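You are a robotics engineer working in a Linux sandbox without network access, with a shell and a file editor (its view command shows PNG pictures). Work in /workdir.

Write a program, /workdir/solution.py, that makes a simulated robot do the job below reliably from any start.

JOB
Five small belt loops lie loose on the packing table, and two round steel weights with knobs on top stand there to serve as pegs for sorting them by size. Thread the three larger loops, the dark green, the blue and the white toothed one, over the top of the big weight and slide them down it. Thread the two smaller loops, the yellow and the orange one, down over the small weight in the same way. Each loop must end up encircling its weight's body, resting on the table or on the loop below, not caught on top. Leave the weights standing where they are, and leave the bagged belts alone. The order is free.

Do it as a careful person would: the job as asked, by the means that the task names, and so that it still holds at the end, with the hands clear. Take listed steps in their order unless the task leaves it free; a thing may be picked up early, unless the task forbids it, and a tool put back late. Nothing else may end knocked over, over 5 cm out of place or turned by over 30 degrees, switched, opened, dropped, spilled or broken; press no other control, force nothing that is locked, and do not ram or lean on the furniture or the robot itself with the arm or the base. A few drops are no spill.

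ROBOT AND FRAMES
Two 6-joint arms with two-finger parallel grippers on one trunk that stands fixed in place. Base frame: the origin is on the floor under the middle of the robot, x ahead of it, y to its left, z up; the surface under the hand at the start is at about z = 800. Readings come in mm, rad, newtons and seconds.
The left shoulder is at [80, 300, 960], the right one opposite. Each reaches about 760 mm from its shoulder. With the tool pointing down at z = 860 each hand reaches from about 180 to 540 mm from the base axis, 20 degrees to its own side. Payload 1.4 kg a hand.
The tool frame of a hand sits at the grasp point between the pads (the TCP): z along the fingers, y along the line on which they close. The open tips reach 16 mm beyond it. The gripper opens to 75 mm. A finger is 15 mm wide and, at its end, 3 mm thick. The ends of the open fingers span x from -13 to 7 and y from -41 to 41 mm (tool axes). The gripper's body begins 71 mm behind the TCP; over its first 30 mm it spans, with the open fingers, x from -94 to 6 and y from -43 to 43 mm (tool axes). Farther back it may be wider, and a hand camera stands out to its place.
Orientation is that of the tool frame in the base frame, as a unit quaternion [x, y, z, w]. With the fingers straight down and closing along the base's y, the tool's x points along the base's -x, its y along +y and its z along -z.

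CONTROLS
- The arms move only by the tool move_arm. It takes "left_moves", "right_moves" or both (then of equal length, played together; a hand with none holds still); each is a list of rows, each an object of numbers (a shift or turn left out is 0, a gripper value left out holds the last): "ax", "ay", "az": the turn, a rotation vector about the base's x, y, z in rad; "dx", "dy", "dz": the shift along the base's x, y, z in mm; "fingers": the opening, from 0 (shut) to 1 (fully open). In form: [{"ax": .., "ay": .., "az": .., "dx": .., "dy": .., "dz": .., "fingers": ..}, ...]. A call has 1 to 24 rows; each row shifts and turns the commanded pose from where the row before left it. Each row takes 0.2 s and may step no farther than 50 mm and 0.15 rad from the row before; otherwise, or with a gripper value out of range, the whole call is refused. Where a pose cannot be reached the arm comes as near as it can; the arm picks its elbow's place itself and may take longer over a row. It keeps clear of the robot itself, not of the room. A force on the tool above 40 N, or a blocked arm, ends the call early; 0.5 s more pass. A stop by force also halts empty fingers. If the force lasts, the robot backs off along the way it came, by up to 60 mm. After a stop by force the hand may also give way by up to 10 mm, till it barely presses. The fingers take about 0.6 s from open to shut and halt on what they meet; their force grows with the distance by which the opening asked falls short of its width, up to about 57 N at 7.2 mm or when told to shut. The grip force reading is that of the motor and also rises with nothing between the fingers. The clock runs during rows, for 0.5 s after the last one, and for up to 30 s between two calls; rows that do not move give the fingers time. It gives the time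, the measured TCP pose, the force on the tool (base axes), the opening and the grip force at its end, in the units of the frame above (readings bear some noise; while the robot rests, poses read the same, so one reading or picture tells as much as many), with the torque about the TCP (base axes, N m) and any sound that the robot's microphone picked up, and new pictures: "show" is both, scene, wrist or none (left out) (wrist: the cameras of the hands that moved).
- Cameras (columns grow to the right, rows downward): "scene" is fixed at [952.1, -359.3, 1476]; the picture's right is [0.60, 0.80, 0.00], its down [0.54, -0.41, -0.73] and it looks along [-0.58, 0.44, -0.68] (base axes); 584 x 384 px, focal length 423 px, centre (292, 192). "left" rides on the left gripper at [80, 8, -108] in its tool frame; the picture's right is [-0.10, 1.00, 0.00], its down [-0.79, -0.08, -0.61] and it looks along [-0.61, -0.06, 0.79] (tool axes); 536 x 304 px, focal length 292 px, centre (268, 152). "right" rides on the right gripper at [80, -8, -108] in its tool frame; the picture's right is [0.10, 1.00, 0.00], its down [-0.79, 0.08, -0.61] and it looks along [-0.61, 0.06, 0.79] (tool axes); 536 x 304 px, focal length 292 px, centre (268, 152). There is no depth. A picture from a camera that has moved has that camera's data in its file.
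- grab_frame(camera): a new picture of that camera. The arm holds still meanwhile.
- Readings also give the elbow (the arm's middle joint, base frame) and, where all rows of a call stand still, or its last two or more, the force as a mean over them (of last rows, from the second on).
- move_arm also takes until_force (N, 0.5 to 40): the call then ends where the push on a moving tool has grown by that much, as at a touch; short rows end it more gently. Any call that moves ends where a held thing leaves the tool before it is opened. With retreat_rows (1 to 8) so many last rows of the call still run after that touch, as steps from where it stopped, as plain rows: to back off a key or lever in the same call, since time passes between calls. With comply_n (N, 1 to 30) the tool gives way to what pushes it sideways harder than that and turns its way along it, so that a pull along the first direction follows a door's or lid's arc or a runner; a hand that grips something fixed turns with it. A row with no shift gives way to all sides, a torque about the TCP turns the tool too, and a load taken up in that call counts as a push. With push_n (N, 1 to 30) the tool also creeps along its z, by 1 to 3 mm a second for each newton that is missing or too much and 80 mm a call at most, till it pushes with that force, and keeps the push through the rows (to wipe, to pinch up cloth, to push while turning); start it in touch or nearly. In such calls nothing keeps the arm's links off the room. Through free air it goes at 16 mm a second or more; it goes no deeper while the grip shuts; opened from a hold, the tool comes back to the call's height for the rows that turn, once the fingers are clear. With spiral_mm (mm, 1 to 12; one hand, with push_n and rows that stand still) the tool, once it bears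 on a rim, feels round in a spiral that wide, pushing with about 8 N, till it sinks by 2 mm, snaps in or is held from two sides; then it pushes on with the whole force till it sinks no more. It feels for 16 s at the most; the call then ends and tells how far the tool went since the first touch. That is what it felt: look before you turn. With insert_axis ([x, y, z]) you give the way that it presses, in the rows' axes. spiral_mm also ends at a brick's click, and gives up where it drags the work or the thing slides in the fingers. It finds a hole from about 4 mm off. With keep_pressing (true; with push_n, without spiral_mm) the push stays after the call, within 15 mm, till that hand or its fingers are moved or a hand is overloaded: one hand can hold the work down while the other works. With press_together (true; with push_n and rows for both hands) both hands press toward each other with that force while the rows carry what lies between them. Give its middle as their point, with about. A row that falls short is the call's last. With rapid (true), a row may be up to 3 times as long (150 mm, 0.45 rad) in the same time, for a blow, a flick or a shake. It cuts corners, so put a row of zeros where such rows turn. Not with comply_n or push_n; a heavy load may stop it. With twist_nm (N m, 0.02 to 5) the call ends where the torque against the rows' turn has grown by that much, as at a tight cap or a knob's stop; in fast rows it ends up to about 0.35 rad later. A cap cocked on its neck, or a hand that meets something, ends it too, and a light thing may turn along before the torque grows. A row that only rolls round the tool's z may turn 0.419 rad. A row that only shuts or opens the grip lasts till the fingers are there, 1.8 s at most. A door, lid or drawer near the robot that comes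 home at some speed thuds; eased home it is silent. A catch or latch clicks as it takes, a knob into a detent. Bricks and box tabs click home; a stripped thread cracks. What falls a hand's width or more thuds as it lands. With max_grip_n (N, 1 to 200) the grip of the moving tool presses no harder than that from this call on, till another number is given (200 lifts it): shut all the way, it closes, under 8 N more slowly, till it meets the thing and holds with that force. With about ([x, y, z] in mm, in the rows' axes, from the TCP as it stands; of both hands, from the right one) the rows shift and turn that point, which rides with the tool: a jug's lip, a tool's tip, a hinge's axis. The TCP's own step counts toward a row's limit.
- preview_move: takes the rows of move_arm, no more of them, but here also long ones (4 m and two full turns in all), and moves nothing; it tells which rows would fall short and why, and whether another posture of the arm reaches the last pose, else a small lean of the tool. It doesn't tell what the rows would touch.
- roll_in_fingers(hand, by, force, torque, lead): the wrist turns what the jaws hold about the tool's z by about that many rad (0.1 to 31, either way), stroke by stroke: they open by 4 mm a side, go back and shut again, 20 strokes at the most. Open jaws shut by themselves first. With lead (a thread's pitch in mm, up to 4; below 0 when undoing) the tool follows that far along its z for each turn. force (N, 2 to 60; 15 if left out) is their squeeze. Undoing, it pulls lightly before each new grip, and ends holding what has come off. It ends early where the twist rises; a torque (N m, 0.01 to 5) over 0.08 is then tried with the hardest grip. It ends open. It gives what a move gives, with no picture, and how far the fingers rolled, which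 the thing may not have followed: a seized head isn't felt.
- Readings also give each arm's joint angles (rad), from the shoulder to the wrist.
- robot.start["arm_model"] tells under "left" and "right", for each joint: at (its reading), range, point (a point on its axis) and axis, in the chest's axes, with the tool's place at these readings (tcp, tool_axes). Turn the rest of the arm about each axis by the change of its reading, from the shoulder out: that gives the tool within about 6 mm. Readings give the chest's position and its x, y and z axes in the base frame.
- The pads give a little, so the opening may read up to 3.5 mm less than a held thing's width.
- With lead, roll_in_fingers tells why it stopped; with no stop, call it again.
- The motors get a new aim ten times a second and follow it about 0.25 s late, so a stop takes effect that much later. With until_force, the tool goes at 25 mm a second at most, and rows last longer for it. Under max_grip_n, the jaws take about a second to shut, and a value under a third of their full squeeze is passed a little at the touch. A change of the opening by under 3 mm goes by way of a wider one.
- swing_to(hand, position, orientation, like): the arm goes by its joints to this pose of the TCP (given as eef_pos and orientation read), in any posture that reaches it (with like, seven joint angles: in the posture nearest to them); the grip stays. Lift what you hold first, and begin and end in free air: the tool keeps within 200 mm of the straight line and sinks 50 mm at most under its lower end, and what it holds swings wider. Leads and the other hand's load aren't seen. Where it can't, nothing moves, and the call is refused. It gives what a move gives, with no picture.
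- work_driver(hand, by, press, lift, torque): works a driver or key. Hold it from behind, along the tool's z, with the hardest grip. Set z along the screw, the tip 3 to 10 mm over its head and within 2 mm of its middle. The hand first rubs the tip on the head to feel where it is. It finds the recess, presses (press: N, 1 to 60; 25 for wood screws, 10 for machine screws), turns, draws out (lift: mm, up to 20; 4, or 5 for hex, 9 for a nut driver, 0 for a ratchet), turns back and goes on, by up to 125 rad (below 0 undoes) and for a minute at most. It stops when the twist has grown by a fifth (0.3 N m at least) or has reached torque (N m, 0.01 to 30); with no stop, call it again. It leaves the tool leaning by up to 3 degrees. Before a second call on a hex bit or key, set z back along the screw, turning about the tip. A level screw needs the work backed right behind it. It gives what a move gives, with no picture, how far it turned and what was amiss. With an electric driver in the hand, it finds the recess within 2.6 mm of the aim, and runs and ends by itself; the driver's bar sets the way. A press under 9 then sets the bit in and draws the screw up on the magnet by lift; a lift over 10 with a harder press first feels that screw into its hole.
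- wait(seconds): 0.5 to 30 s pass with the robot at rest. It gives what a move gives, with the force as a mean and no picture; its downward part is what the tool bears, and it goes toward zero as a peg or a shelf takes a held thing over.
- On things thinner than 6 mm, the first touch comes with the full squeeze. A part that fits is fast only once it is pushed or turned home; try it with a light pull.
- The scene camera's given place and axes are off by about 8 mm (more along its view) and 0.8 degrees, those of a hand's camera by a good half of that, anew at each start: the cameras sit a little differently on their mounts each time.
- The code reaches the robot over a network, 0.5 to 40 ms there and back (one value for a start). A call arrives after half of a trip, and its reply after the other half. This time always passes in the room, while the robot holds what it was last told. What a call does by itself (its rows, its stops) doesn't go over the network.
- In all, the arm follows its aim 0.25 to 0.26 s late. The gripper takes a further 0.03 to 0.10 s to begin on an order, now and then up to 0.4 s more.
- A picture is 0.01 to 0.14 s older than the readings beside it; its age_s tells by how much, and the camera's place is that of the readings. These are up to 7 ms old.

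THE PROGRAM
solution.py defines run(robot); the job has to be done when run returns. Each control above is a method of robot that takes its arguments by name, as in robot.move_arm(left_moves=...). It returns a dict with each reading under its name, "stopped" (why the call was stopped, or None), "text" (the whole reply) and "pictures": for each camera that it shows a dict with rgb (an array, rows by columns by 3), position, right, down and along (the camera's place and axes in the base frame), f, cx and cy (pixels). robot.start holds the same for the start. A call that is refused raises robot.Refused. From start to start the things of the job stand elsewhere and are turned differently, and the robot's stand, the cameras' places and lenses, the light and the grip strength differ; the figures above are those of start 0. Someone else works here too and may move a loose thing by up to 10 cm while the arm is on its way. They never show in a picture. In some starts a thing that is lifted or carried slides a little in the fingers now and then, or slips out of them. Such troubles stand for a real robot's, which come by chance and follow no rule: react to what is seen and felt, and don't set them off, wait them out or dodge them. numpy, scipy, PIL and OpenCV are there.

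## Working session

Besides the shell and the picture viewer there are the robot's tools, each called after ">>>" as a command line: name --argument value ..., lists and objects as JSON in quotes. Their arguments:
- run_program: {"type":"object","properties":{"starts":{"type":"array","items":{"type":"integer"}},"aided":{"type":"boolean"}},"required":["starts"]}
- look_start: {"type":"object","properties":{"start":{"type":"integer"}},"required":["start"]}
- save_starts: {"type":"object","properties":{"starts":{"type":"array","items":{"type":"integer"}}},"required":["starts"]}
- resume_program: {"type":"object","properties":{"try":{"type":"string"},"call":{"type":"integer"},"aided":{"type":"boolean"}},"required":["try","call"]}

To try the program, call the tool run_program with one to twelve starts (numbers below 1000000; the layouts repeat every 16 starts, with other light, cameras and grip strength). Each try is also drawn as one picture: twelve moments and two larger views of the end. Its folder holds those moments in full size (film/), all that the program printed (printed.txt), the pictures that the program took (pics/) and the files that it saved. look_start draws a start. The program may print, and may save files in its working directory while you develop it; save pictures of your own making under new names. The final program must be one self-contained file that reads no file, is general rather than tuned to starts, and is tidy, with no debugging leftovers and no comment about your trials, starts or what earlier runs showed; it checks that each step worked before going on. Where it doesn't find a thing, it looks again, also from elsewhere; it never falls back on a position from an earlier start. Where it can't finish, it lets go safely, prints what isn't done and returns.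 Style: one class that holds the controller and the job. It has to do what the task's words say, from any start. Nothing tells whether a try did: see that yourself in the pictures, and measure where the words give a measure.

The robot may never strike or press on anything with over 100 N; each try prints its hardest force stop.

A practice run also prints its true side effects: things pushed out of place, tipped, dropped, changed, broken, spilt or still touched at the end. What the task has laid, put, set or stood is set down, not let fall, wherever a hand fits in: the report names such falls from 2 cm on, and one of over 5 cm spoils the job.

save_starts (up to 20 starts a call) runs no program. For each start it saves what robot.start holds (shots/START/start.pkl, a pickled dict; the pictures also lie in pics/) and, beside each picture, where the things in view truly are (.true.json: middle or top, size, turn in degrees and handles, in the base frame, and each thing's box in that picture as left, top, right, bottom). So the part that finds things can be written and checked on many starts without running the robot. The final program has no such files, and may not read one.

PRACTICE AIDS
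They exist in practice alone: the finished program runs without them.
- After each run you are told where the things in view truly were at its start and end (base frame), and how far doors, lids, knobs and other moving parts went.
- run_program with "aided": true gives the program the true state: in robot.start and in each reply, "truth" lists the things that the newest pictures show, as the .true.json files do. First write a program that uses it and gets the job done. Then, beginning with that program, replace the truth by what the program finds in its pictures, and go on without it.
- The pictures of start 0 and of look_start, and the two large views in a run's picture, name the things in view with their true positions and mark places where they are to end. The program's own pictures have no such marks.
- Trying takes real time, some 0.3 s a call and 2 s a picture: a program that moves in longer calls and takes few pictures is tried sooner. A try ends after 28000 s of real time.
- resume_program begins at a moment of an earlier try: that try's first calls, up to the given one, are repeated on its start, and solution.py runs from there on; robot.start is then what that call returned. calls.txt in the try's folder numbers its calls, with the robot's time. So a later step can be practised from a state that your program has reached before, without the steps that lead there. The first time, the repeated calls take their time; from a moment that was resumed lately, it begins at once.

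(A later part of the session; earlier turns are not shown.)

```bash
cd /workdir; cat src/d_job.py
```

```text
    # ---------------------------------------------------------------- finding things

    def snapshot(self, hand):
        self.play(hand, [{"dx": 0.0}], show="wrist")
        return self.view(self.reading["pictures"][hand], hand)

    def scene(self):
        return self.view(self.robot.grab_frame(camera="scene")["pictures"]["scene"])

    def follow(self, view, name, slack):
        """Find a resting thing near its known place, and correct the hand's pose by it.

        The hand takes as much of the difference as its doubt allows, the thing the rest.
        """
        hand, known = view["hand"], self.place[name]
        doubt = self.doubt[hand] * np.array([1, 1, 0.6, 0.004, 0.004, 0])
        loose = (slack, slack, 0, 0, 0, 0.012 * slack + 0.03 if name == "green" else 1e-3)
        seen, share = self.match(view, name, known, doubt + loose)
        if share < 0.42 or self.taken(name, seen[:3, 3]):
            return False
        self.place[name] = displaced(seen, np.clip(offset(known, seen), -2.5 * doubt, 2.5 * doubt))
        if name in WEIGHTS:
            self.place[name] = flat(self.place[name][:3, 3])
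        correction = self.place[name] @ inv(seen)
        view["pose"], view["tool"] = correction @ view["pose"], correction @ view["tool"]
        self.fix[hand], self.doubt[hand] = offset(view["tool"], self.measured(hand)), 2.0
        if self.held:
            self.place[self.held] = view["tool"] @ self.grasp
        return True

    def follow_held(self, view):
        """Measure how the held loop sits in the fingers."""
        name = self.held
        for shift, turn in ((4, 0.06), (8, 0.25)):
            spread = [shift] * 3 + [turn, turn, 1.5 * turn if name == "green" else 1e-3]
            seen, share = self.match(view, name, self.place[name], spread)
            if share > 0.45:
                self.place[name], self.grasp = seen, inv(view["tool"]) @ seen
                return
        raise Setback(f"the {name} loop is not seen in the fingers")

    def follow_others(self, view, name):
        """Bring the places of the loose things around one thing up to date."""
        for other, place in self.place.items():
            near = norm(place[:2, 3] - self.place[name][:2, 3]) < 170
            if near and other not in (name, self.held, *self.threaded):
                whole = len(self.outline(view, other, place, occlusion=False)[0])
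                if len(self.outline(view, other, place)[0]) > 0.5 * whole:
                    spread = (15, 15, 2, 0.01, 0.01, 0.1 if other == "green" else 1e-3)
                    seen, share = self.match(view, other, place, spread)
                    if share > 0.55 and not self.taken(other, seen[:3, 3]):
                        self.place[other] = rigid((seen - place)[:3, 3] * (1, 1, 0)) @ place

    def vantage(self, hand, spot, lift=0.0):
        """The most upright pose from which the hand's camera has a clear view of a spot."""
        back = (30 + (95 + 1.4 * lift) * np.sin(LEANS) + 0.5 * lift)[:, None] * (-1, 0, 0)
        aside = (0, 45 * np.sign(self.grasp[1, 3]), 0) if hand == self.holder else (0, 0, 0)
        over = flat(spot, self.bearing(hand, spot), TRAVEL - TABLE + lift)
        poses = over @ rigid(back + aside) @ leaning(LEANS) @ rigid(-TIP)
        cost = self.solve(hand, displaced(poses, -self.fix[hand]), 0.1)[1] + 10 * LEANS
        if hand == self.holder:
            cost -= 60 * (poses @ self.grasp)[:, 2, 2] + 10 * LEANS
        return poses[cost.argmin()]

    def inspect(self, hand, name):
        """Take the hand's camera to a thing, and after it if it has been moved."""
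        for _ in range(3):
            self.travel(hand, self.vantage(hand, self.place[name][:3, 3]), None if self.held else OPEN)
            view = self.snapshot(hand)
            if self.held:
                self.follow_held(view)
            if self.follow(view, name, slack=8):
                self.follow_others(view, name)
                return view
            self.forget(name)
            if not (self.discover(view, name) or self.discover(self.scene(), name)):
                break
        self.forget(name)
        raise Setback(f"the {name} {'loop' if name in LOOPS else 'weight'} is not where it was")

    def forget(self, name):
        self.place.pop(name, None)

    def survey(self, names):
        """Find those of the things whose place is unknown: in the scene, else with the hands."""
        spots = [(hand, np.array([x, y * side])) for y in (100, 300) for x in (450, 640)
                 for hand, side in HANDS.items()]
        for hand, spot in [(None, None)] + spots:
            if all(name in self.place for name in names):
                return
            if hand:
                self.travel(hand, self.vantage(hand, spot, lift=90), OPEN)
            else:
                for each in HANDS:
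                    self.park(each)
            view = self.snapshot(hand) if hand else self.scene()
            for name in THINGS:
                if name not in self.place:
                    self.discover(view, name)
        if not all(name in self.place for name in names):
            raise Setback("not found: " + ", ".join(name for name in names if name not in self.place))

    # ---------------------------------------------------------------- planning

    def clearance(self, points, names):
        """Least distance from each set of points to these things."""
        return np.min([self.distance(name, apply(inv(self.place[name]), points)).min(axis=-1)
                       for name in names] + [np.full(points.shape[:-2], 100.0)], axis=0)

    def effort(self, hand, poses, ignored, rise):
        """Cost of working at tool poses, and that much above them: reach, lean and room."""
        twist = np.abs((heading(poses) - self.bearing(hand, poses[..., :3, 3]) + np.pi) % (2 * np.pi) - np.pi)
        cost, fair = np.full(twist.shape, NEVER), twist < 1.45
        poses = poses[fair]
        angles, miss = self.solve(hand, displaced(rigid(UP * rise) @ poses, -self.fix[hand]), 0.1)
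        points = apply(poses, self.hull(GAPE))
        room = self.clearance(points, [name for name in self.place if name not in ignored])
        cost[fair] = (np.degrees(np.arccos(np.minimum(-poses[:, 2, 2], 1))) + 15 * twist[fair] ** 2
                      + 20 * ramp(angles[:, 2], 0.9, 0.5) + 25 * miss + 0.7 * np.maximum(12 - room, 0) ** 2
                      + NEVER * ((miss > 4) | (room < -1) | (points[..., 2].min(axis=1) < TABLE - 4)))
        return cost

    @staticmethod
    def pinches(name):
        """Tool poses that pinch a loop's wall, in its frame, by lean, side and way round it."""
        loop, normal = LOOPS[name], np.radians(np.arange(0, 360, 10))
        a, b = np.subtract(loop["axes"], loop["wall"] / 2)
        wall = np.c_[a * a * np.cos(normal), b * b * np.sin(normal), 0 * normal]
        wall /= np.hypot(a * np.cos(normal), b * np.sin(normal))[:, None]
        tools = leaning(LEANS)
        tools[:, 0, 3] = -tools[:, 0, :3] @ PAD
        tools[:, 2, 3] = loop["height"] - DEPTH - tools[:, 2, :3] @ TIP
        sides = rigid(wall, np.multiply.outer([normal - np.pi / 2, normal + np.pi / 2], UP))
        return sides @ tools[:, None, None]

    def drop_effort(self, hand, name, spot, pinches):
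        """Loop poses at a spot, or on its weight if that is None, and their cost with each pinch."""
        ignored, rise, height, yaws = [name], 20, 0, np.radians(np.arange(0, 360, 10))
        if spot is None:
            weight = LOOPS[name]["weight"]
            ignored += [weight, *self.threaded]
            spot, height, rise = self.place[weight][:3, 3], 12, WEIGHTS[weight]["height"] - 4
        poses = flat(spot, yaws, height)
        return poses, self.effort(hand, poses @ pinches[..., None, :, :], ignored, rise)

    def choose(self, name, spot=None):
        """The hand and pinch that best take a loop to a spot, or else onto its weight.

        Also gives the cost, less what the goal would cost with the best grip for it.
        """
        pinches, options, picks, drops = self.pinches(name), [], [], []
        # The oval loop has room for a finger beside the knob only near its ends.
        beside_knob = np.abs(np.degrees(np.arcsin(np.abs(pinches[..., 1, 1]).round(6))) - 30)
        unfit = 0.3 * beside_knob + NEVER * (beside_knob > 16) if name == "green" and spot is None else 0
        for hand in HANDS:
            pick = self.effort(hand, self.place[name] @ pinches, [name], 20)
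            drop = self.drop_effort(hand, name, spot, pinches[:, :, 0])[1].min(axis=-1)
            total = pick + drop[..., None] + unfit
            options.append((total.min(), hand, pinches.reshape(-1, 4, 4)[total.argmin()]))
            picks.append(pick.min())
            drops.append(drop.min())
        cost, hand, pinch = min(options, key=lambda option: option[0])
        if min(picks) >= NEVER or min(drops) >= NEVER:
            raise Setback(f"the {name} loop or its goal is out of reach")
        return hand, pinch, NEVER if cost >= NEVER else cost - 2 * max(min(drops), 25)

    def free_spot(self, name):
        """A bare spot of the table, away from everything, on the loop's way to its weight."""
        spots = lattice(np.arange(400, 580, 15.0), np.arange(-280, 281, 15.0), [TABLE + 3])
        discs = spots[:, None] + np.concatenate([self.rim("blue") * size for size in (0.1, 0.6, 1.25)])
        view = self.scene()
        cost = 400 * ramp(sample(self.bare(view), self.project(view, discs)).mean(axis=1), 0.97, 0.7)
        for other, place in self.place.items():
            if other != name:
                gap = norm(spots[:, :2] - place[:2, 3], axis=1) - LOOPS[name]["axes"][0]
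                gap -= THINGS[other]["axes"][0] + 30 * (other in WEIGHTS)
                cost += 0.5 * np.maximum(30 - gap, 0) ** 2
        middle = np.mean([self.place[each][1, 3] for each in (name, LOOPS[name]["weight"])
                          if each in self.place])
        return spots[(cost + 0.3 * norm(spots[:, :2] - (450, middle), axis=1)).argmin()]

    def rest_height(self, name):
        """Height at which a loop comes to rest on its weight."""
        weight = LOOPS[name]["weight"]
        if not self.passes(name):
            return WEIGHTS[weight]["shoulder"]
        return sum(LOOPS[other]["height"] for other in self.threaded
                   if other != name and LOOPS[other]["weight"] == weight and self.passes(other))

    @staticmethod
    def passes(name):
        """Whether the loop's hole is wide enough for its weight's body."""
        loop = LOOPS[name]
        return loop["axes"][1] - loop["wall"] > WEIGHTS[loop["weight"]]["axes"][0]

    def descent(self, hand):
        """Poses of the held loop, in its weight's frame, from over the knob down to the release.

        Lower down, the loop shifts toward the fingers to leave the inner one room.
        """
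        name, weight = self.held, LOOPS[self.held]["weight"]
        poses, cost = self.drop_effort(hand, name, None, inv(self.grasp))
        if cost.min() >= NEVER:
            raise Setback(f"the {weight} weight is out of reach with this grip")
        turn = rigid(turn=heading(poses[cost.argmin()]) * UP)
        fingers = apply(turn @ inv(self.grasp), self.hull(self.opening(hand) + EASE, whole=False))
        hole = apply(turn, self.rim(name, LOOPS[name]["wall"]))
        shifts = lattice(np.arange(-14, 14.1), np.arange(-14, 14.1), [0])
        widest = WEIGHTS[weight]["axes"][0] if self.passes(name) else WEIGHTS[weight]["knob"]
        wall_room = norm((hole + shifts[:, None])[..., :2], axis=2).min(axis=1) - widest
        shifts, wall_room = shifts[wall_room > 2], wall_room[wall_room > 2]

        def best(height):
            finger_room = self.distance(weight, fingers + (shifts + height * UP)[:, None]).min(axis=1)
            room = np.minimum(wall_room, finger_room)
            index = (room - 0.02 * norm(shifts, axis=1)).argmax()
            return rigid(shifts[index] + height * UP) @ turn, room[index]

        top, shoulder, low = WEIGHTS[weight]["height"], WEIGHTS[weight]["shoulder"], self.rest_height(name)
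        if not self.passes(name):
            return [rigid(UP * height) @ best(low)[0] for height in (top + 6 - low, 8, 0)]
        heights = np.arange(low + 2, min(low + 16, shoulder - 8) + 0.1)
        release = next((height for height in heights if best(height)[1] >= 3), heights[-1])
        return [best(height)[0] for height in (top + 8, shoulder + 4, release)]

    def encircles(self, name):
        """Whether a loop lies round its weight, as low as it can go."""
        weight = WEIGHTS[LOOPS[name]["weight"]]
        pose = inv(self.place[LOOPS[name]["weight"]]) @ self.place[name]
        axis = apply(inv(pose), pose[None, 2, 3] * UP[None])[0]
        highest = apply(pose, self.rim(name))[:, 2].max()
        limit = weight["shoulder"] + (-3 if self.passes(name) else 9)
        return norm(axis[:2] / LOOPS[name]["axes"]) < 0.5 and highest < limit

    def obstacles(self, name):
        """The other loops that lie where this one has to go down."""
        if not self.passes(name):
            return []
        weight = self.place[LOOPS[name]["weight"]]
        return [other for other in LOOPS if other != name and other in self.place
                and not (other in self.threaded and self.passes(other))
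                and norm((apply(self.place[other], self.rim(other)) - weight[:3, 3])[:, :2], axis=1).min()
                < LOOPS[name]["axes"][0] + 14]

    # ---------------------------------------------------------------- the job

    def pick(self, hand, name, pinch):
        """Pinch a loop's wall and lift it."""
        hover = rigid(UP * (DEPTH + 14))
        self.travel(hand, hover @ self.place[name] @ pinch, GAPE)
        for _ in range(3):
            before = self.place[name] @ pinch
            self.move(hand, hover @ before, step=12.0)
            if not self.follow(self.snapshot(hand), name, slack=3):
                raise Setback(f"the {name} loop is not under the hand")
            goal = self.place[name] @ pinch
            if norm((goal - self.tool(hand))[:2, 3]) < 12:
                break
        self.settle(hand, hover @ goal, 2.5, 6.0)
        height = apply(goal, TIP[None])[0, 2] - TABLE
        if self.place[name][2, 3] < TABLE + 4:
            missing = self.move(hand, rigid(-UP * (height + 10)) @ goal, step=6.0, touching=True)
            if missing[2] < -21:
                raise Setback(f"the fingers came down on something at the {name} loop")
            goal[2, 3] = self.tool(hand)[2, 3] + height
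        self.move(hand, goal, step=6.0, touching=True)
        if height > 2:
            self.settle(hand, goal, 4.0, 2.0)
        self.grip(hand, 0.0)
        if not 0.4 <= self.opening(hand) < 12:
            self.grip(hand, GAPE)
            raise Setback(f"the fingers did not close on the wall of the {name} loop")
        self.held, self.holder, self.grasp = name, hand, inv(pinch)
        if name in self.threaded:
            self.threaded.remove(name)
        self.rise(hand)

    def let_go(self, hand):
        name, self.held, self.holder = self.held, None, None
        self.grip(hand, self.opening(hand) + EASE)
        self.rise(hand)
        return name

    def set_aside(self, spot):
        """Set the held loop down on the table, turned so that its ends are easy to pinch."""
        hand, name = self.holder, self.held
        poses, cost = self.drop_effort(hand, name, spot, inv(self.grasp))
        if name == "green":
            cost += 80 * np.cos(heading(poses) - self.bearing(hand, spot)) ** 2
        goal = poses[cost.argmin()]
        self.travel(hand, goal @ inv(self.grasp))
        self.move(hand, rigid(UP * 15) @ goal @ inv(self.grasp), step=12.0)
        self.move(hand, rigid(UP * -7) @ goal @ inv(self.grasp), step=6.0, touching=True)
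        self.place[name] = flat(self.place[name][:3, 3], heading(self.place[name]))
        self.moves[name] += 1
        self.let_go(hand)

    def lower(self, hand, stages):
        """Lower the held loop stage by stage, looking at each; tells whether it got down."""
        name, weight = self.held, LOOPS[self.held]["weight"]
        tolerance = 1.8 if self.passes(name) else 1.1

        def goal(stage, sink=0.0):
            return rigid(-sink * UP) @ self.place[weight] @ stage @ inv(self.grasp)

        for index, stage in enumerate(stages):
            last = index == len(stages) - 1
            resting = last and not self.passes(name)
            missing = self.move(hand, goal(stage, 4 * resting), 5.0 if index else 10.0, touching=last)
            if missing[2] < -(9 if resting else 5):
                return False
            for _ in range(4):
                view = self.snapshot(hand)
                self.follow_held(view)
                if not self.follow(view, weight, slack=0.5 if index else 2):
                    raise Setback(f"the {weight} weight is not under the loop")
                if last:
                    return self.encircles(name)
                error = norm((goal(stage) - self.tool(hand))[:2, 3])
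                self.settle(hand, goal(stage), tolerance)
                if error < 2.5 * tolerance:
                    break

    def thread(self):
        """Lower the held loop over its weight, let go and look at the result."""
        hand, name, weight = self.holder, self.held, LOOPS[self.held]["weight"]
        self.inspect(hand, weight)
        if self.obstacles(name):
            raise Setback(f"another loop lies against the {weight} weight")
        stages = self.descent(hand)
        self.travel(hand, self.place[weight] @ stages[0] @ inv(self.grasp))
        if not self.lower(hand, stages):
            raise Setback(f"the {name} loop caught on the {weight} weight")
        self.place[name] = flat(self.place[name][:3, 3], heading(self.place[name]), self.rest_height(name))
        self.threaded.append(name)
        self.let_go(hand)
        self.verify(hand, weight)

    def verify(self, hand, weight):
        """Look whether the loops that were put on a weight lie round it."""
        view = self.inspect(hand, weight)
        for name in [name for name in self.threaded[::-1] if LOOPS[name]["weight"] == weight]:
            spread = (4, 4, 4, 0.08, 0.08, 0.1 if name == "green" else 1e-3)
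            self.place[name], share = self.match(view, name, self.place[name], spread)
            if share < 0.35 or not self.encircles(name):
                self.threaded.remove(name)
                if share < 0.35:
                    self.forget(name)
                raise Setback(f"the {name} loop does not lie round the {weight} weight")

    def advance(self, name):
        """Do the next thing that brings a loop nearer to its weight."""
        self.survey([name, LOOPS[name]["weight"]])
        obstacles = self.obstacles(name)
        if obstacles:
            name = obstacles[0]
        aside = bool(obstacles) and not (self.passes(name) and LOOPS[name]["weight"] in self.place
                                         and not self.obstacles(name))
        self.inspect(min(HANDS, key=lambda hand: self.nearness(hand, name)), name)
        if not aside:
            hand, pinch, excess = self.choose(name)
            aside = excess >= (35 if name == "green" and not self.moves[name] else NEVER)
        if aside:
            spot = self.free_spot(name)
            hand, pinch, excess = self.choose(name, spot)
            if excess >= NEVER or self.moves[name] > 3:
                raise Setback(f"there is no way to move the {name} loop")
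        if hand in self.parked:
            self.inspect(hand, name)
        self.pick(hand, name, pinch)
        if aside:
            self.set_aside(spot)
        else:
            self.thread()

    def nearness(self, hand, name):
        return -HANDS[hand] * self.place[name][1, 3]

    def run(self):
        for name in LOOPS:
            while name not in self.threaded and self.setbacks[name] < 3:
                try:
                    if self.held and self.setbacks[name] % 2 == 0:
                        self.set_aside(self.free_spot(self.held))
                    elif self.held:
                        self.thread()
                    else:
                        self.advance(name)
                except Setback as setback:
                    print(f"Setback: {setback}")
                    self.setbacks[name] += 1
        for hand in HANDS:
            self.park(hand)
        print("threaded", self.threaded)
```

```bash
cd /workdir; ls -lt dev | head -60; ls runs; ls runs/022* | head; cat shots/0/pics/*scene*.true.json | head -c 3000
```

```text
total 1971160
-rw-r--r-- 1 agent agent        898 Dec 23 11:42 t_fr2.py
-rw-r--r-- 1 agent agent        911 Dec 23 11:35 x1.py
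-rw-r--r-- 1 agent agent        933 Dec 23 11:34 t_fr.py
-rw-r--r-- 1 agent agent       1438 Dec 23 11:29 vw.py
-rw-r--r-- 1 agent agent        509 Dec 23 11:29 t_ik.py
-rw-r--r-- 1 agent agent       1017 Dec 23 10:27 t_plan.py
-rwxr-xr-x 1 agent agent        292 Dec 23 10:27 build.sh
-rw-r--r-- 1 agent agent       4375 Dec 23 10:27 debug.py
-rw-r--r-- 1 agent agent       1637 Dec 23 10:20 t_hand.py
-rw-r--r-- 1 agent agent        500 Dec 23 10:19 t_one.py
-rw-r--r-- 1 agent agent        328 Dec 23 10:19 ovl.py
-rw-r--r-- 1 agent agent        907 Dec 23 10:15 t_crop.py
-rw-r--r-- 1 agent agent       1391 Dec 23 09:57 t_scene.py
-rw-r--r-- 1 agent agent       2022 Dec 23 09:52 cal4.py
-rw-r--r-- 1 agent agent 1009140315 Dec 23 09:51 cal2.pkl
-rw-r--r-- 1 agent agent 1009140281 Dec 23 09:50 cal1.pkl
-rw-r--r-- 1 agent agent        818 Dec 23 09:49 cal2.py
-rw-r--r-- 1 agent agent       8374 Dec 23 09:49 per.py
-rw-r--r-- 1 agent agent       1835 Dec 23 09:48 cal3.py
-rw-r--r-- 1 agent agent       2578 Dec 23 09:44 cal1.py
-rw-r--r-- 1 agent agent        770 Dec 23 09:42 crop.py
-rw-r--r-- 1 agent agent       1903 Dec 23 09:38 e13.py
-rw-r--r-- 1 agent agent        831 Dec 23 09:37 fr.py
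-rw-r--r-- 1 agent agent        532 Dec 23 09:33 e12.py
-rw-r--r-- 1 agent agent        458 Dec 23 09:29 e11.py
-rw-r--r-- 1 agent agent        628 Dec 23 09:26 e10.py
-rw-r--r-- 1 agent agent        950 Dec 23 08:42 e9.py
-rw-r--r-- 1 agent agent       1165 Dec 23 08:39 e8.py
-rw-r--r-- 1 agent agent       1663 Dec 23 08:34 e7.py
-rw-r--r-- 1 agent agent        643 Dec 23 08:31 e6.py
-rw-r--r-- 1 agent agent        531 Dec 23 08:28 e5.py
-rwxr-xr-x 1 agent agent        278 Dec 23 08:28 show.sh
-rw-r--r-- 1 agent agent       1225 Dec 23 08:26 e4.py
-rw-r--r-- 1 agent agent       3114 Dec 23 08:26 base.py
-rw-r--r-- 1 agent agent       1473 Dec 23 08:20 e3.py
-rw-r--r-- 1 agent agent        949 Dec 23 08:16 e2.py
-rw-r--r-- 1 agent agent        938 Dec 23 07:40 vis0.py
-rw-r--r-- 1 agent agent        760 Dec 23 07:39 sheet.py
-rwxr-xr-x 1 agent agent         68 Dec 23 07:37 mk.sh
-rw-r--r-- 1 agent agent       1123 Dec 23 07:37 e1.py
-rw-r--r-- 1 agent agent       1485 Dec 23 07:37 kin.py
002_start0
003_start0
004_start0
005_start0
006_start0
007_start0
008_start8
009_start8
010_start8
011_start8
012_start8
013_start8
014_start8
015_start0
016_start8
017_start3
018_start21
018_start34
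018_start47
018_start8
019_start0
020_start0
020_start5
021_start0
021_start5
022_start0
calls.txt
film
film.png
pics
printed.txt
solution.py
trace.txt
views.pkl
{"time_s": 0.0, "things": [{"name": "60 mm flat belt", "centre": [412.0, 70.0, 806.0], "size": [60.0, 52.0, 12.0], "yaw": -34.0, "tilt": 0, "foot_top_z": [800.0, 812.0], "box": [291, 187, 317, 209]}, {"name": "check weight", "centre": [592.0, 124.0, 819.0], "size": [34.0, 33.0, 39.0], "yaw": -86.0, "tilt": 0, "foot_top_z": [800.0, 839.0], "box": [370, 220, 388, 242]}, {"name": "54 mm flat belt", "centre": [496.0, 207.0, 804.0], "size": [54.0, 47.0, 8.0], "yaw": 77.0, "tilt": 0, "foot_top_z": [800.0, 808.0], "box": [361, 184, 386, 202]}, {"name": "90 mm timing belt", "centre": [438.0, -44.0, 808.0], "size": [90.0, 78.0, 16.0], "yaw": 93.0, "tilt": 0, "foot_top_z": [800.0, 816.0], "box": [248, 209, 291, 245]}, {"name": "check weight", "centre": [528.0, 51.0, 833.0], "size": [59.0, 57.0, 66.0], "yaw": 10.0, "tilt": 0, "foot_top_z": [800.0, 866.0], "box": [317, 206, 346, 244]}, {"name": "90 mm flat belt", "centre": [429.0, -193.0, 808.0], "size": [90.0, 78.0, 16.0], "yaw": -157.0, "tilt": 0, "foot_top_z": [800.0, 816.0], "box": [181, 238, 228, 279]}, {"name": "green belt", "centre": [611.0, -147.0, 806.0], "size": [83.0, 49.0, 13.0], "yaw": 49.0, "tilt": 0, "foot_top_z": [800.0, 813.0], "box": [254, 297, 301, 325]}, {"name": "packing list", "centre": [790.0, 280.0, 800.0], "corners": [[662.0, 292.0, 800.0], [736.0, 163.0, 800.0], [918.0, 268.0, 801.0], [844.0, 397.0, 800.0]], "top_z": 801.0, "own_corners": [[736.0, 163.0, 800.0], [918.0, 268.0, 801.0], [844.0, 397.0, 800.0], [662.0, 292.0, 800.0]], "lies_open": 1.0, "box": [446, 219, 567, 308]}]}
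```

```bash
cd /workdir; rm dev/cal1.pkl dev/cal2.pkl; cat dev/base.py; for i in 2 3 4 5 6 7 8 9 10 11 12 13; do echo "=== e$i"; cat dev/e$i.py; done
```

```text
import os, pickle, time, cv2
class H:
    def __init__(s, robot):
        s.r=robot; s.last=robot.start; s.n=0; s.log=[]
        s.arm={h:Arm(robot.start['arm_model'][h],np.array(robot.start['chest position'])) for h in ('left','right')} if 'arm_model' in robot.start else None
        s.cmd={h:s.pose(h) for h in ('left','right')}
        s.rec('start',robot.start)
    def rec(s,tag,r):
        s.last=r
        s.log.append((tag,{k:v for k,v in r.items()},dict(s.cmd)))
        return r
    def save(s): pickle.dump(s.log,open('log.pkl','wb'))
    def pose(s,h):
        return np.array(s.last[h+'_eef_pos']),Rot.from_quat(s.last[h+'_orientation']).as_matrix()
    def go(s,h,p,R=None,f=None,step=35,ang=0.12,still=1,tag='',**kw):
        p0,R0=s.cmd[h]; p=np.array(p,float); R=R0 if R is None else R
        w=Rot.from_matrix(R@R0.T).as_rotvec(); d=p-p0
        n=max(1,int(np.ceil(max(np.linalg.norm(d)/step,np.linalg.norm(w)/ang))))
        row=dict(dx=d[0]/n,dy=d[1]/n,dz=d[2]/n,ax=w[0]/n,ay=w[1]/n,az=w[2]/n)
        if f is not None: row['fingers']=f
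        rows=[row]*n+[{'dx':0}]*still
        while rows:
            k=dict(kw)
            if len(rows)>24: k.pop('show',None)
            r=s.r.move_arm(**{h+'_moves':rows[:24]},**k); rows=rows[24:]
            if r['stopped']: break
        s.cmd[h]=(p,R)
        s.rec(tag,r)
        pm,Rm=s.pose(h)
        if r['stopped']: s.cmd[h]=(pm,Rm)
        print(tag,h,'t',r['time'],'aim',np.round(p,1),'err',np.round(pm-p,1),'rot',np.round(np.degrees(Rot.from_matrix(Rm@R.T).as_rotvec()),1),'F',r[h+'_wrist_force'],'op',r[h+'_opening'],r[h+'_gripper_force'],r['stopped'] or '')
        return r
    def radial(s,h,p):
        return np.arctan2(p[1]-(300 if h=='left' else -300),p[0]-60)
    def shot(s,c,tag=''):
        r=s.r.grab_frame(camera=c); s.log.append((tag,dict(r),dict(s.cmd))); return r
rad=np.radians
def tr(r,name,pr=True):
    for t in r.get('truth',[]):
        if name in t['name']:
            if pr: print('   ',t)
            return t
def find(s,h,name):
    for k in range(4):
        t=tr(s.shot(h),name) or tr(s.shot('scene'),name)
        if t: return t
        p,R=s.cmd[h]; s.go(h,p-70*np.array([np.cos(s.radial(h,p)),np.sin(s.radial(h,p)),-0.4]))
def minpitch(s,h,p,y,lo=25):
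    for a in range(lo,60,2):
        if s.arm[h].ik(np.array(p)+15*np.array([np.cos(s.radial(h,p)),np.sin(s.radial(h,p)),0]),tool(y,rad(a)))[1]<0.5: return rad(a)
    return rad(60)
def servo(s,h,p,R=None,n=2,**kw):
    p=np.array(p,float)
    r=s.go(h,p,R,**{k:v for k,v in kw.items() if k!='show'})
    for i in range(n):
        e=p-s.pose(h)[0]
        if np.linalg.norm(e)<1.5: break
        r=s.go(h,s.cmd[h][0]+e,R,still=2)
    if kw.get('show'): r=s.go(h,s.cmd[h][0],R,still=0,show=kw['show'])
    return r
def big(r):
    return [t for t in r.get('truth',[]) if t['name']=='check weight' and t['size'][0]>50]
def brief(s,h,name='green',cam=None):
    r=s.shot(cam or h); t=tr(r,name,False); b=big(r)
    print('      ',name,t and (t['centre'],t['yaw'],t['tilt'],t['foot_top_z'],t['size']),'W',b and (b[0]['centre'],b[0]['tilt']))
    return t
=== e2
def run(robot):
    s=H(robot); h='right'
    s.go(h,[400,-300,950],tool(0,0))
    t=tr(robot.start,'green')
    for k in range(4):
        c=np.array(t['centre'])*[1,1,0]; y=rad(t['yaw'])
        R=tool(y,minpitch(s,h,c+[20,-10,880],y))
        s.go(h,c+[0,0,850],R,still=3)
        t=find(s,h,'green')
        if np.hypot(*(np.array(t['centre'])-c)[:2])<2: break
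    p=c+[0,0,812]
    s.go(h,p,R,show='wrist',step=8,still=2,tag='down')
    for f in (0.6,0.45,0.3,0.15,1):
        r=s.go(h,p,R,f=f,show='wrist',still=4,tag='squeeze'); tr(r,'green')
    r=s.go(h,p+[0,0,40],R,show='both');t=tr(r,'green')
    p[:2]=t['centre'][:2]
    r=s.go(h,p+[0,0,40]+R[:,1]*-23,R,f=0.4,show='wrist',still=2); tr(r,'green')
    r=s.go(h,p+R[:,1]*-23,R,show='wrist',still=2,step=10); tr(r,'green')
    r=s.go(h,p+R[:,1]*-23,R,f=0,show='wrist',still=5); tr(r,'green')
    r=s.go(h,p+[-20,0,70]+R[:,1]*-23,R,show='both',still=3,step=15); tr(r,'green')
    s.save()
=== e3
def run(robot):
    s=H(robot); h='right'
    s.go(h,[400,-300,950],tool(0,0))
    t=tr(robot.start,'green')
    for k in range(4):
        c=np.array(t['centre'])*[1,1,0]; y=rad(t['yaw'])
        R=tool(y,minpitch(s,h,c+[20,-10,880],y))
        s.go(h,c+[0,0,850],R,still=6,f=0.2)
        t=find(s,h,'green')
        if np.hypot(*(np.array(t['centre'])-c)[:2])<2: break
    fw=np.array([np.cos(y),np.sin(y),0])
    p=c+[0,0,810]-10*fw
    s.go(h,p+[0,0,30],R,still=1)
    s.go(h,p,R,show='wrist',step=8,still=2,tag='down')
    for f in (0.6,0.7,0.75,0.8,0.9,1.0,0.72):
        r=s.go(h,p,R,f=f,show='wrist',still=4,tag='spread'); tr(r,'green')
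    r=s.go(h,p+[-10,0,60],R,show='both',step=10,still=2);t=tr(r,'green')
    R2=rv([0,0,-y])@R
    r=s.go(h,[470,-320,880],R2,show='wrist');t=tr(r,'green')
    r=s.go(h,[470,-320,812],R2,show='wrist',step=10);t=tr(r,'green')
    r=s.go(h,[470,-320,812],R2,f=0.2,still=4)
    r=s.go(h,[450,-320,880],R2,show='both');t=tr(r,'green')
    c=np.array(t['centre'])*[1,1,0]
    for a in (0,45,90):
        R=tool(rad(t['yaw']+a),0)
        s.go(h,c+[0,0,860],R,f=0.2,still=2)
        servo(s,h,c+[0,0,840],R)
        s.go(h,s.cmd[h][0]-[0,0,26],R,step=8,still=2)
        for f in (0.72,1.0):
            r=s.go(h,s.cmd[h][0],R,f=f,show='wrist',still=4,tag='spread'); tr(r,'green')
        s.go(h,s.cmd[h][0],R,f=0.2,still=4)
        r=s.go(h,c+[0,0,860],R,show='wrist'); t2=tr(r,'green'); c=np.array(t2['centre'])*[1,1,0]
    s.save()
=== e4
def run(robot):
    s=H(robot); h='right'
    s.go(h,[400,-300,950],tool(0,0))
    t=tr(robot.start,'green'); W=np.array(big(robot.start)[0]['centre'])*[1,1,0]
    yw=s.radial(h,W)
    R=tool(yw,rad(15))
    s.go(h,W+[0,0,910],R,still=3)
    s.go(h,W+[0,0,835],R,still=3,step=10)
    s.go(h,W+[0,0,835],R,f=0,still=6,max_grip_n=10,show='wrist',tag='gauge')
    s.go(h,W+[0,0,835],R,f=1,still=4,max_grip_n=200)
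    s.go(h,W+[0,0,910],R,still=1)
    for k in range(4):
        c=np.array(t['centre'])*[1,1,0]; y=rad((t['yaw']+90)%180-90)
        R=tool(y,rad(20))
        g=c+R[:,1]*-23.3-R[:,2]*[1,1,0]*12
        s.go(h,g+[0,0,860],R,still=6,f=0.35)
        t=find(s,h,'green')
        if np.hypot(*(np.array(t['centre'])-c)[:2])<2: break
    servo(s,h,g+[0,0,840],R)
    s.go(h,s.cmd[h][0]-[0,0,21],R,step=8,still=2)
    s.go(h,s.cmd[h][0],R,f=0,still=5); brief(s,h)
    s.go(h,g+[0,0,910],R)
    R=tool(yw,rad(20))
    p=W+R[:,1]*-23.3-R[:,2]*[1,1,0]*12+[0,0,895]
    s.go(h,p,R,still=2)
    for k in range(3):
        t=brief(s,h); e=(W-t['centre'])*[1,1,0]
        s.go(h,s.cmd[h][0]+e,R,still=2)
    for k in range(7):
        s.go(h,s.cmd[h][0]-[0,0,10],R,still=3,step=4); t=brief(s,h)
    s.shot('scene')
    s.save()
=== e5
def run(robot):
    s=H(robot); h='right'
    W=np.array([466,-48,0.]); R=s.cmd[h][1]; Y=R[:,1]*[1,1,0]
    s.go(h,s.cmd[h][0]-Y*4,R,still=2); brief(s,h)
    for k in range(4):
        s.go(h,s.cmd[h][0]-[0,0,8],R,still=3,step=4); t=brief(s,h)
    print('pull')
    for k in range(5):
        s.go(h,s.cmd[h][0]-Y*8,R,still=3,step=4); t=brief(s,h)
    s.go(h,s.cmd[h][0]+Y*30,R,still=3,step=4); t=brief(s,h)
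    print('press')
    for k in range(4):
        s.go(h,s.cmd[h][0]-[0,0,15],R,still=3,step=4); t=brief(s,h)
    s.save()
=== e6
def run(robot):
    s=H(robot); h='right'
    R=s.cmd[h][1]; Y=R[:,1]*[1,1,0]
    s.go(h,s.cmd[h][0],R,f=0.15,still=4); brief(s,h)
    s.go(h,s.cmd[h][0]+[0,0,50],R,still=2,step=8); t=brief(s,h)
    c=np.array(t['centre'])*[1,1,0]
    y=rad((t['yaw']+90)%180-90); R=tool(y,rad(20))
    s.go(h,c+[0,0,880]-70*np.array([np.cos(y),np.sin(y),0]),tool(y,rad(40)),f=1,still=3); t=brief(s,h)
    g=c-R[:,2]*[1,1,0]*14
    s.go(h,g+[0,0,905],R,f=0.58,still=3)
    servo(s,h,g+[0,0,895],R); brief(s,h)
    for k in range(6):
        s.go(h,s.cmd[h][0]-[0,0,18],R,still=3,step=5); t=brief(s,h)
    s.go(h,g+[0,0,910],R,still=1); brief(s,h)
    s.save()
=== e7
def run(robot):
    s=H(robot); h='right'
    s.go(h,[400,-300,950],tool(0,0))
    t=tr(robot.start,'green'); W=np.array(big(robot.start)[0]['centre'])*[1,1,0]
    yw=s.radial(h,W)
    def over(t,dy,off,f,pitch=15):
        for k in range(4):
            c=np.array(t['centre'])*[1,1,0]; y=rad((t['yaw']+dy+90)%180-90)
            R=tool(y,rad(pitch)); fw=np.array([np.cos(y),np.sin(y),0])
            g=c-R[:,2]*[1,1,0]*12+fw*off
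            s.go(h,g+[0,0,860],R,still=6,f=f)
            t=find(s,h,'green')
            if np.hypot(*(np.array(t['centre'])-c)[:2])<2: break
        servo(s,h,g+[0,0,840],R)
        s.go(h,s.cmd[h][0]-[0,0,21],R,step=8,still=2)
        return g,R
    print('long axis squeeze')
    g,R=over(t,90,22,1,20); brief(s,h)
    for f in (0.9,0.8,0.7,0.5):
        s.go(h,s.cmd[h][0],R,f=f,still=4); brief(s,h)
    s.go(h,s.cmd[h][0],R,f=1,still=4); 
    s.go(h,g+[0,0,860],R); t=find(s,h,'green')
    print('outside grip')
    g,R=over(t,0,0,1,20)
    s.go(h,s.cmd[h][0],R,f=0.61,still=5); brief(s,h)
    s.go(h,g+[0,0,910],R)
    R=tool(yw,rad(20))
    p=W-R[:,2]*[1,1,0]*12+[0,0,895]
    s.go(h,p,R,still=2)
    for k in range(2):
        t=brief(s,h); e=(W-t['centre'])*[1,1,0]
        s.go(h,s.cmd[h][0]+e,R,still=2)
    for k in range(3):
        s.go(h,s.cmd[h][0]-[0,0,14],R,still=3,step=4); t=brief(s,h)
    s.go(h,s.cmd[h][0],R,f=0.9,still=4); brief(s,h)
    s.go(h,s.cmd[h][0]+[0,0,50],R,still=2,step=8); t=brief(s,h)
    s.go(h,s.cmd[h][0],R,f=0.57,still=4)
    print('press')
    for k in range(5):
        s.go(h,s.cmd[h][0]-[0,0,27],R,still=3,step=5); t=brief(s,h)
    s.go(h,p+[0,0,20],R,still=1); brief(s,h)
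    s.save()
=== e8
def run(robot):
    s=H(robot); h='right'
    s.go(h,[400,-300,950],tool(0,0))
    t=tr(robot.start,'green'); W=np.array(big(robot.start)[0]['centre'])*[1,1,0]
    yw=s.radial(h,W)
    for k in range(4):
        c=np.array(t['centre'])*[1,1,0]; y=rad((t['yaw']+90+90)%180-90)
        P=minpitch(s,h,c+[0,0,880]+40*np.array([np.sin(y),-np.cos(y),0]),y,20); R=tool(y,P)
        g=c-R[:,2]*[1,1,0]*12-R[:,1]*40
        s.go(h,g+[0,0,860],R,still=6,f=0.3)
        t=find(s,h,'green')
        if np.hypot(*(np.array(t['centre'])-c)[:2])<2: break
    servo(s,h,g+[0,0,840],R)
    s.go(h,s.cmd[h][0]-[0,0,21],R,step=8,still=2)
    s.go(h,s.cmd[h][0],R,f=0,still=5); brief(s,h)
    s.go(h,g+[-25,0,910],R)
    R=tool(yw,P)
    p=W-R[:,2]*[1,1,0]*12-R[:,1]*40+[0,0,895]
    s.go(h,p,R,still=2)
    for k in range(3):
        t=brief(s,h); e=(W-t['centre'])*[1,1,0]
        if np.linalg.norm(e)>30: return
        s.go(h,s.cmd[h][0]+e,R,still=2)
    for k in range(4):
        s.go(h,s.cmd[h][0]-[0,0,11],R,still=3,step=4); t=brief(s,h)
    s.go(h,s.cmd[h][0]+[0,0,8],R,f=0.14,still=4); brief(s,h)
    s.go(h,s.cmd[h][0]+[0,0,50],R,still=2,step=8); t=brief(s,h)
    s.save()
=== e9
def run(robot):
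    s=H(robot); h='right'
    W=np.array([466,-48,0.]); t=brief(s,h)
    y=rad(31); R=tool(y,rad(20)); fw=np.array([np.cos(y),np.sin(y),0])
    g=W-fw*32
    s.go(h,g+[0,0,900],R,f=1,still=3)
    servo(s,h,g+[0,0,880],R)
    s.go(h,s.cmd[h][0]-[0,0,22],R,still=2,step=6); brief(s,h)
    for k in range(3):
        s.go(h,s.cmd[h][0]+fw*9,R,still=2,step=4); brief(s,h)
    for f in (0.93,0.86,0.8):
        s.go(h,s.cmd[h][0],R,f=f,still=4); brief(s,h)
    s.go(h,s.cmd[h][0],R,f=1,still=4)
    s.go(h,s.cmd[h][0]+[0,0,50]-fw*10,R,still=2,step=8); t=brief(s,h)
    c=np.array(t['centre'])*[1,1,0]
    y=rad((t['yaw']+90)%180-90); R=tool(y,rad(15))
    g=c-R[:,2]*[1,1,0]*14
    s.go(h,g+[0,0,905],R,f=0.58,still=3)
    servo(s,h,g+[0,0,890],R); brief(s,h)
    print('press')
    for k in range(4):
        s.go(h,s.cmd[h][0]-[0,0,27],R,still=3,step=5); t=brief(s,h)
    s.go(h,s.cmd[h][0]+[0,0,130],R,still=1); brief(s,h)
    s.save()
=== e10
def run(robot):
    s=H(robot); h='left'
    t=tr(robot.start,'60 mm')
    for k in range(4):
        c=np.array(t['centre'])*[1,1,0]; y=rad(t['yaw']-90+180*(t['yaw']<0))
        y=(y+np.pi/2)%np.pi-np.pi/2
        if y>0.5: y-=np.pi
        R=tool(y,0)
        s.go(h,c+[0,0,860],R,still=3)
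        t=find(s,h,'60 mm')
        if np.hypot(*(np.array(t['centre'])-c)[:2])<2: break
    servo(s,h,c+[0,0,845],R,show='wrist')
    p=s.cmd[h][0]-[0,0,34]
    s.go(h,p,R,show='both',step=8,still=2,tag='down')
    for f in (0.7,0.55,0.4,0.25,1):
        r=s.go(h,p,R,f=f,show='both',still=4,tag='squeeze'); tr(r,'60 mm')
    s.save()
=== e11
def run(robot):
    s=H(robot); h='right'
    t=brief(s,h)
    c=np.array(t['centre'])*[1,1,0]
    y=rad(31-30); R=tool(y,rad(14))
    g=c-R[:,2]*[1,1,0]*16+[-3,0,0]
    s.go(h,g+[0,0,915],R,f=0.8,still=3)
    servo(s,h,g+[0,0,885],R); brief(s,h)
    print('press')
    for k in range(5):
        s.go(h,s.cmd[h][0]-[0,0,14 if k<1 else 24],R,still=3,step=5); t=brief(s,h); s.shot('scene')
    s.go(h,s.cmd[h][0]+[0,0,140],R,still=1); brief(s,h)
    s.save()
=== e12
def run(robot):
    s=H(robot); rng=np.random.default_rng(0)
    h='right'
    for c,y,pt in (([560,-120,900],20,35),([430,-200,880],-40,20)):
        c=np.array(c,float); R=tool(rad(y),rad(pt))
        s.go(h,c,R,still=1,f=0)
        for k in range(45):
            p=s.cmd[h][0]; sc=rng.choice([2,5,12])
            p=p+rng.normal(size=3)*sc+(c-p)*0.15
            s.go(h,p,R,still=int(rng.choice([0,0,3])),step=15)
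        for k in range(4):
            s.rec('wait',robot.wait(seconds=2))
    print(s.last['text'])
    s.save()
=== e13
def run(robot):
    s=H(robot); rng=np.random.default_rng(int(robot.start['right_eef_pos'][0]*10))
    for h in ('left','right'):
        sg=1 if h=='left' else -1
        s.go(h,[300,sg*380,950],tool(sg*0.3,0))
    r=s.shot('scene','clear'); T=r['truth']
    for h in ('right','left'):
        sg=1 if h=='left' else -1
        for t in T:
            n=t['name']; mine=('90' in n or 'green' in n or (n=='check weight' and t['size'][0]>50)) if h=='right' else ('60' in n or '54' in n or (n=='check weight' and t['size'][0]<50))
            if not mine: continue
            c=np.array(t['centre'])*[1,1,0]
            for k in range(3):
                for tries in range(200):
                    y=s.radial(h,c)+rad(rng.uniform(-40,40)); pt=rad(rng.uniform(0,[15,30,40][k])+tries*0.2)
                    z=t['foot_top_z'][1]+rng.uniform(28,50)
                    p=c+[0,0,z]-rng.uniform(0,50)*np.array([np.cos(y),np.sin(y),0])+rng.uniform(-30,30)*np.array([-np.sin(y),np.cos(y),0])
                    R=tool(y,pt); d=np.array([np.cos(s.radial(h,p)),np.sin(s.radial(h,p)),0])
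                    ok=all(s.arm[h].ik(np.r_[p[:2],zz]+15*d,R)[1]<0.5 for zz in (z,915))
                    for w in T:
                        if w['name']=='check weight':
                            for q,rr in ((p+R@[0,0,16],60),(p+R@[80,0,-108],45),(p+R@[40,0,-90],45)):
                                if np.hypot(*(q-w['centre'])[:2])<rr+w['size'][0]/2 and q[2]-(12 if rr==60 else 40)<w['foot_top_z'][1]: ok=False
                    if ok: break
                else: continue
                s.go(h,np.r_[s.cmd[h][0][:2],915],still=0)
                s.go(h,np.r_[p[:2],915],R,f=float(rng.choice([0,0.4,1])),still=0)
                s.go(h,p,R,still=2,show='wrist',tag=n)
        s.go(h,np.r_[s.cmd[h][0][:2],915],still=0)
        s.go(h,[300,sg*380,950],tool(sg*0.3,0))
    s.shot('scene','clear')
    s.save()
```

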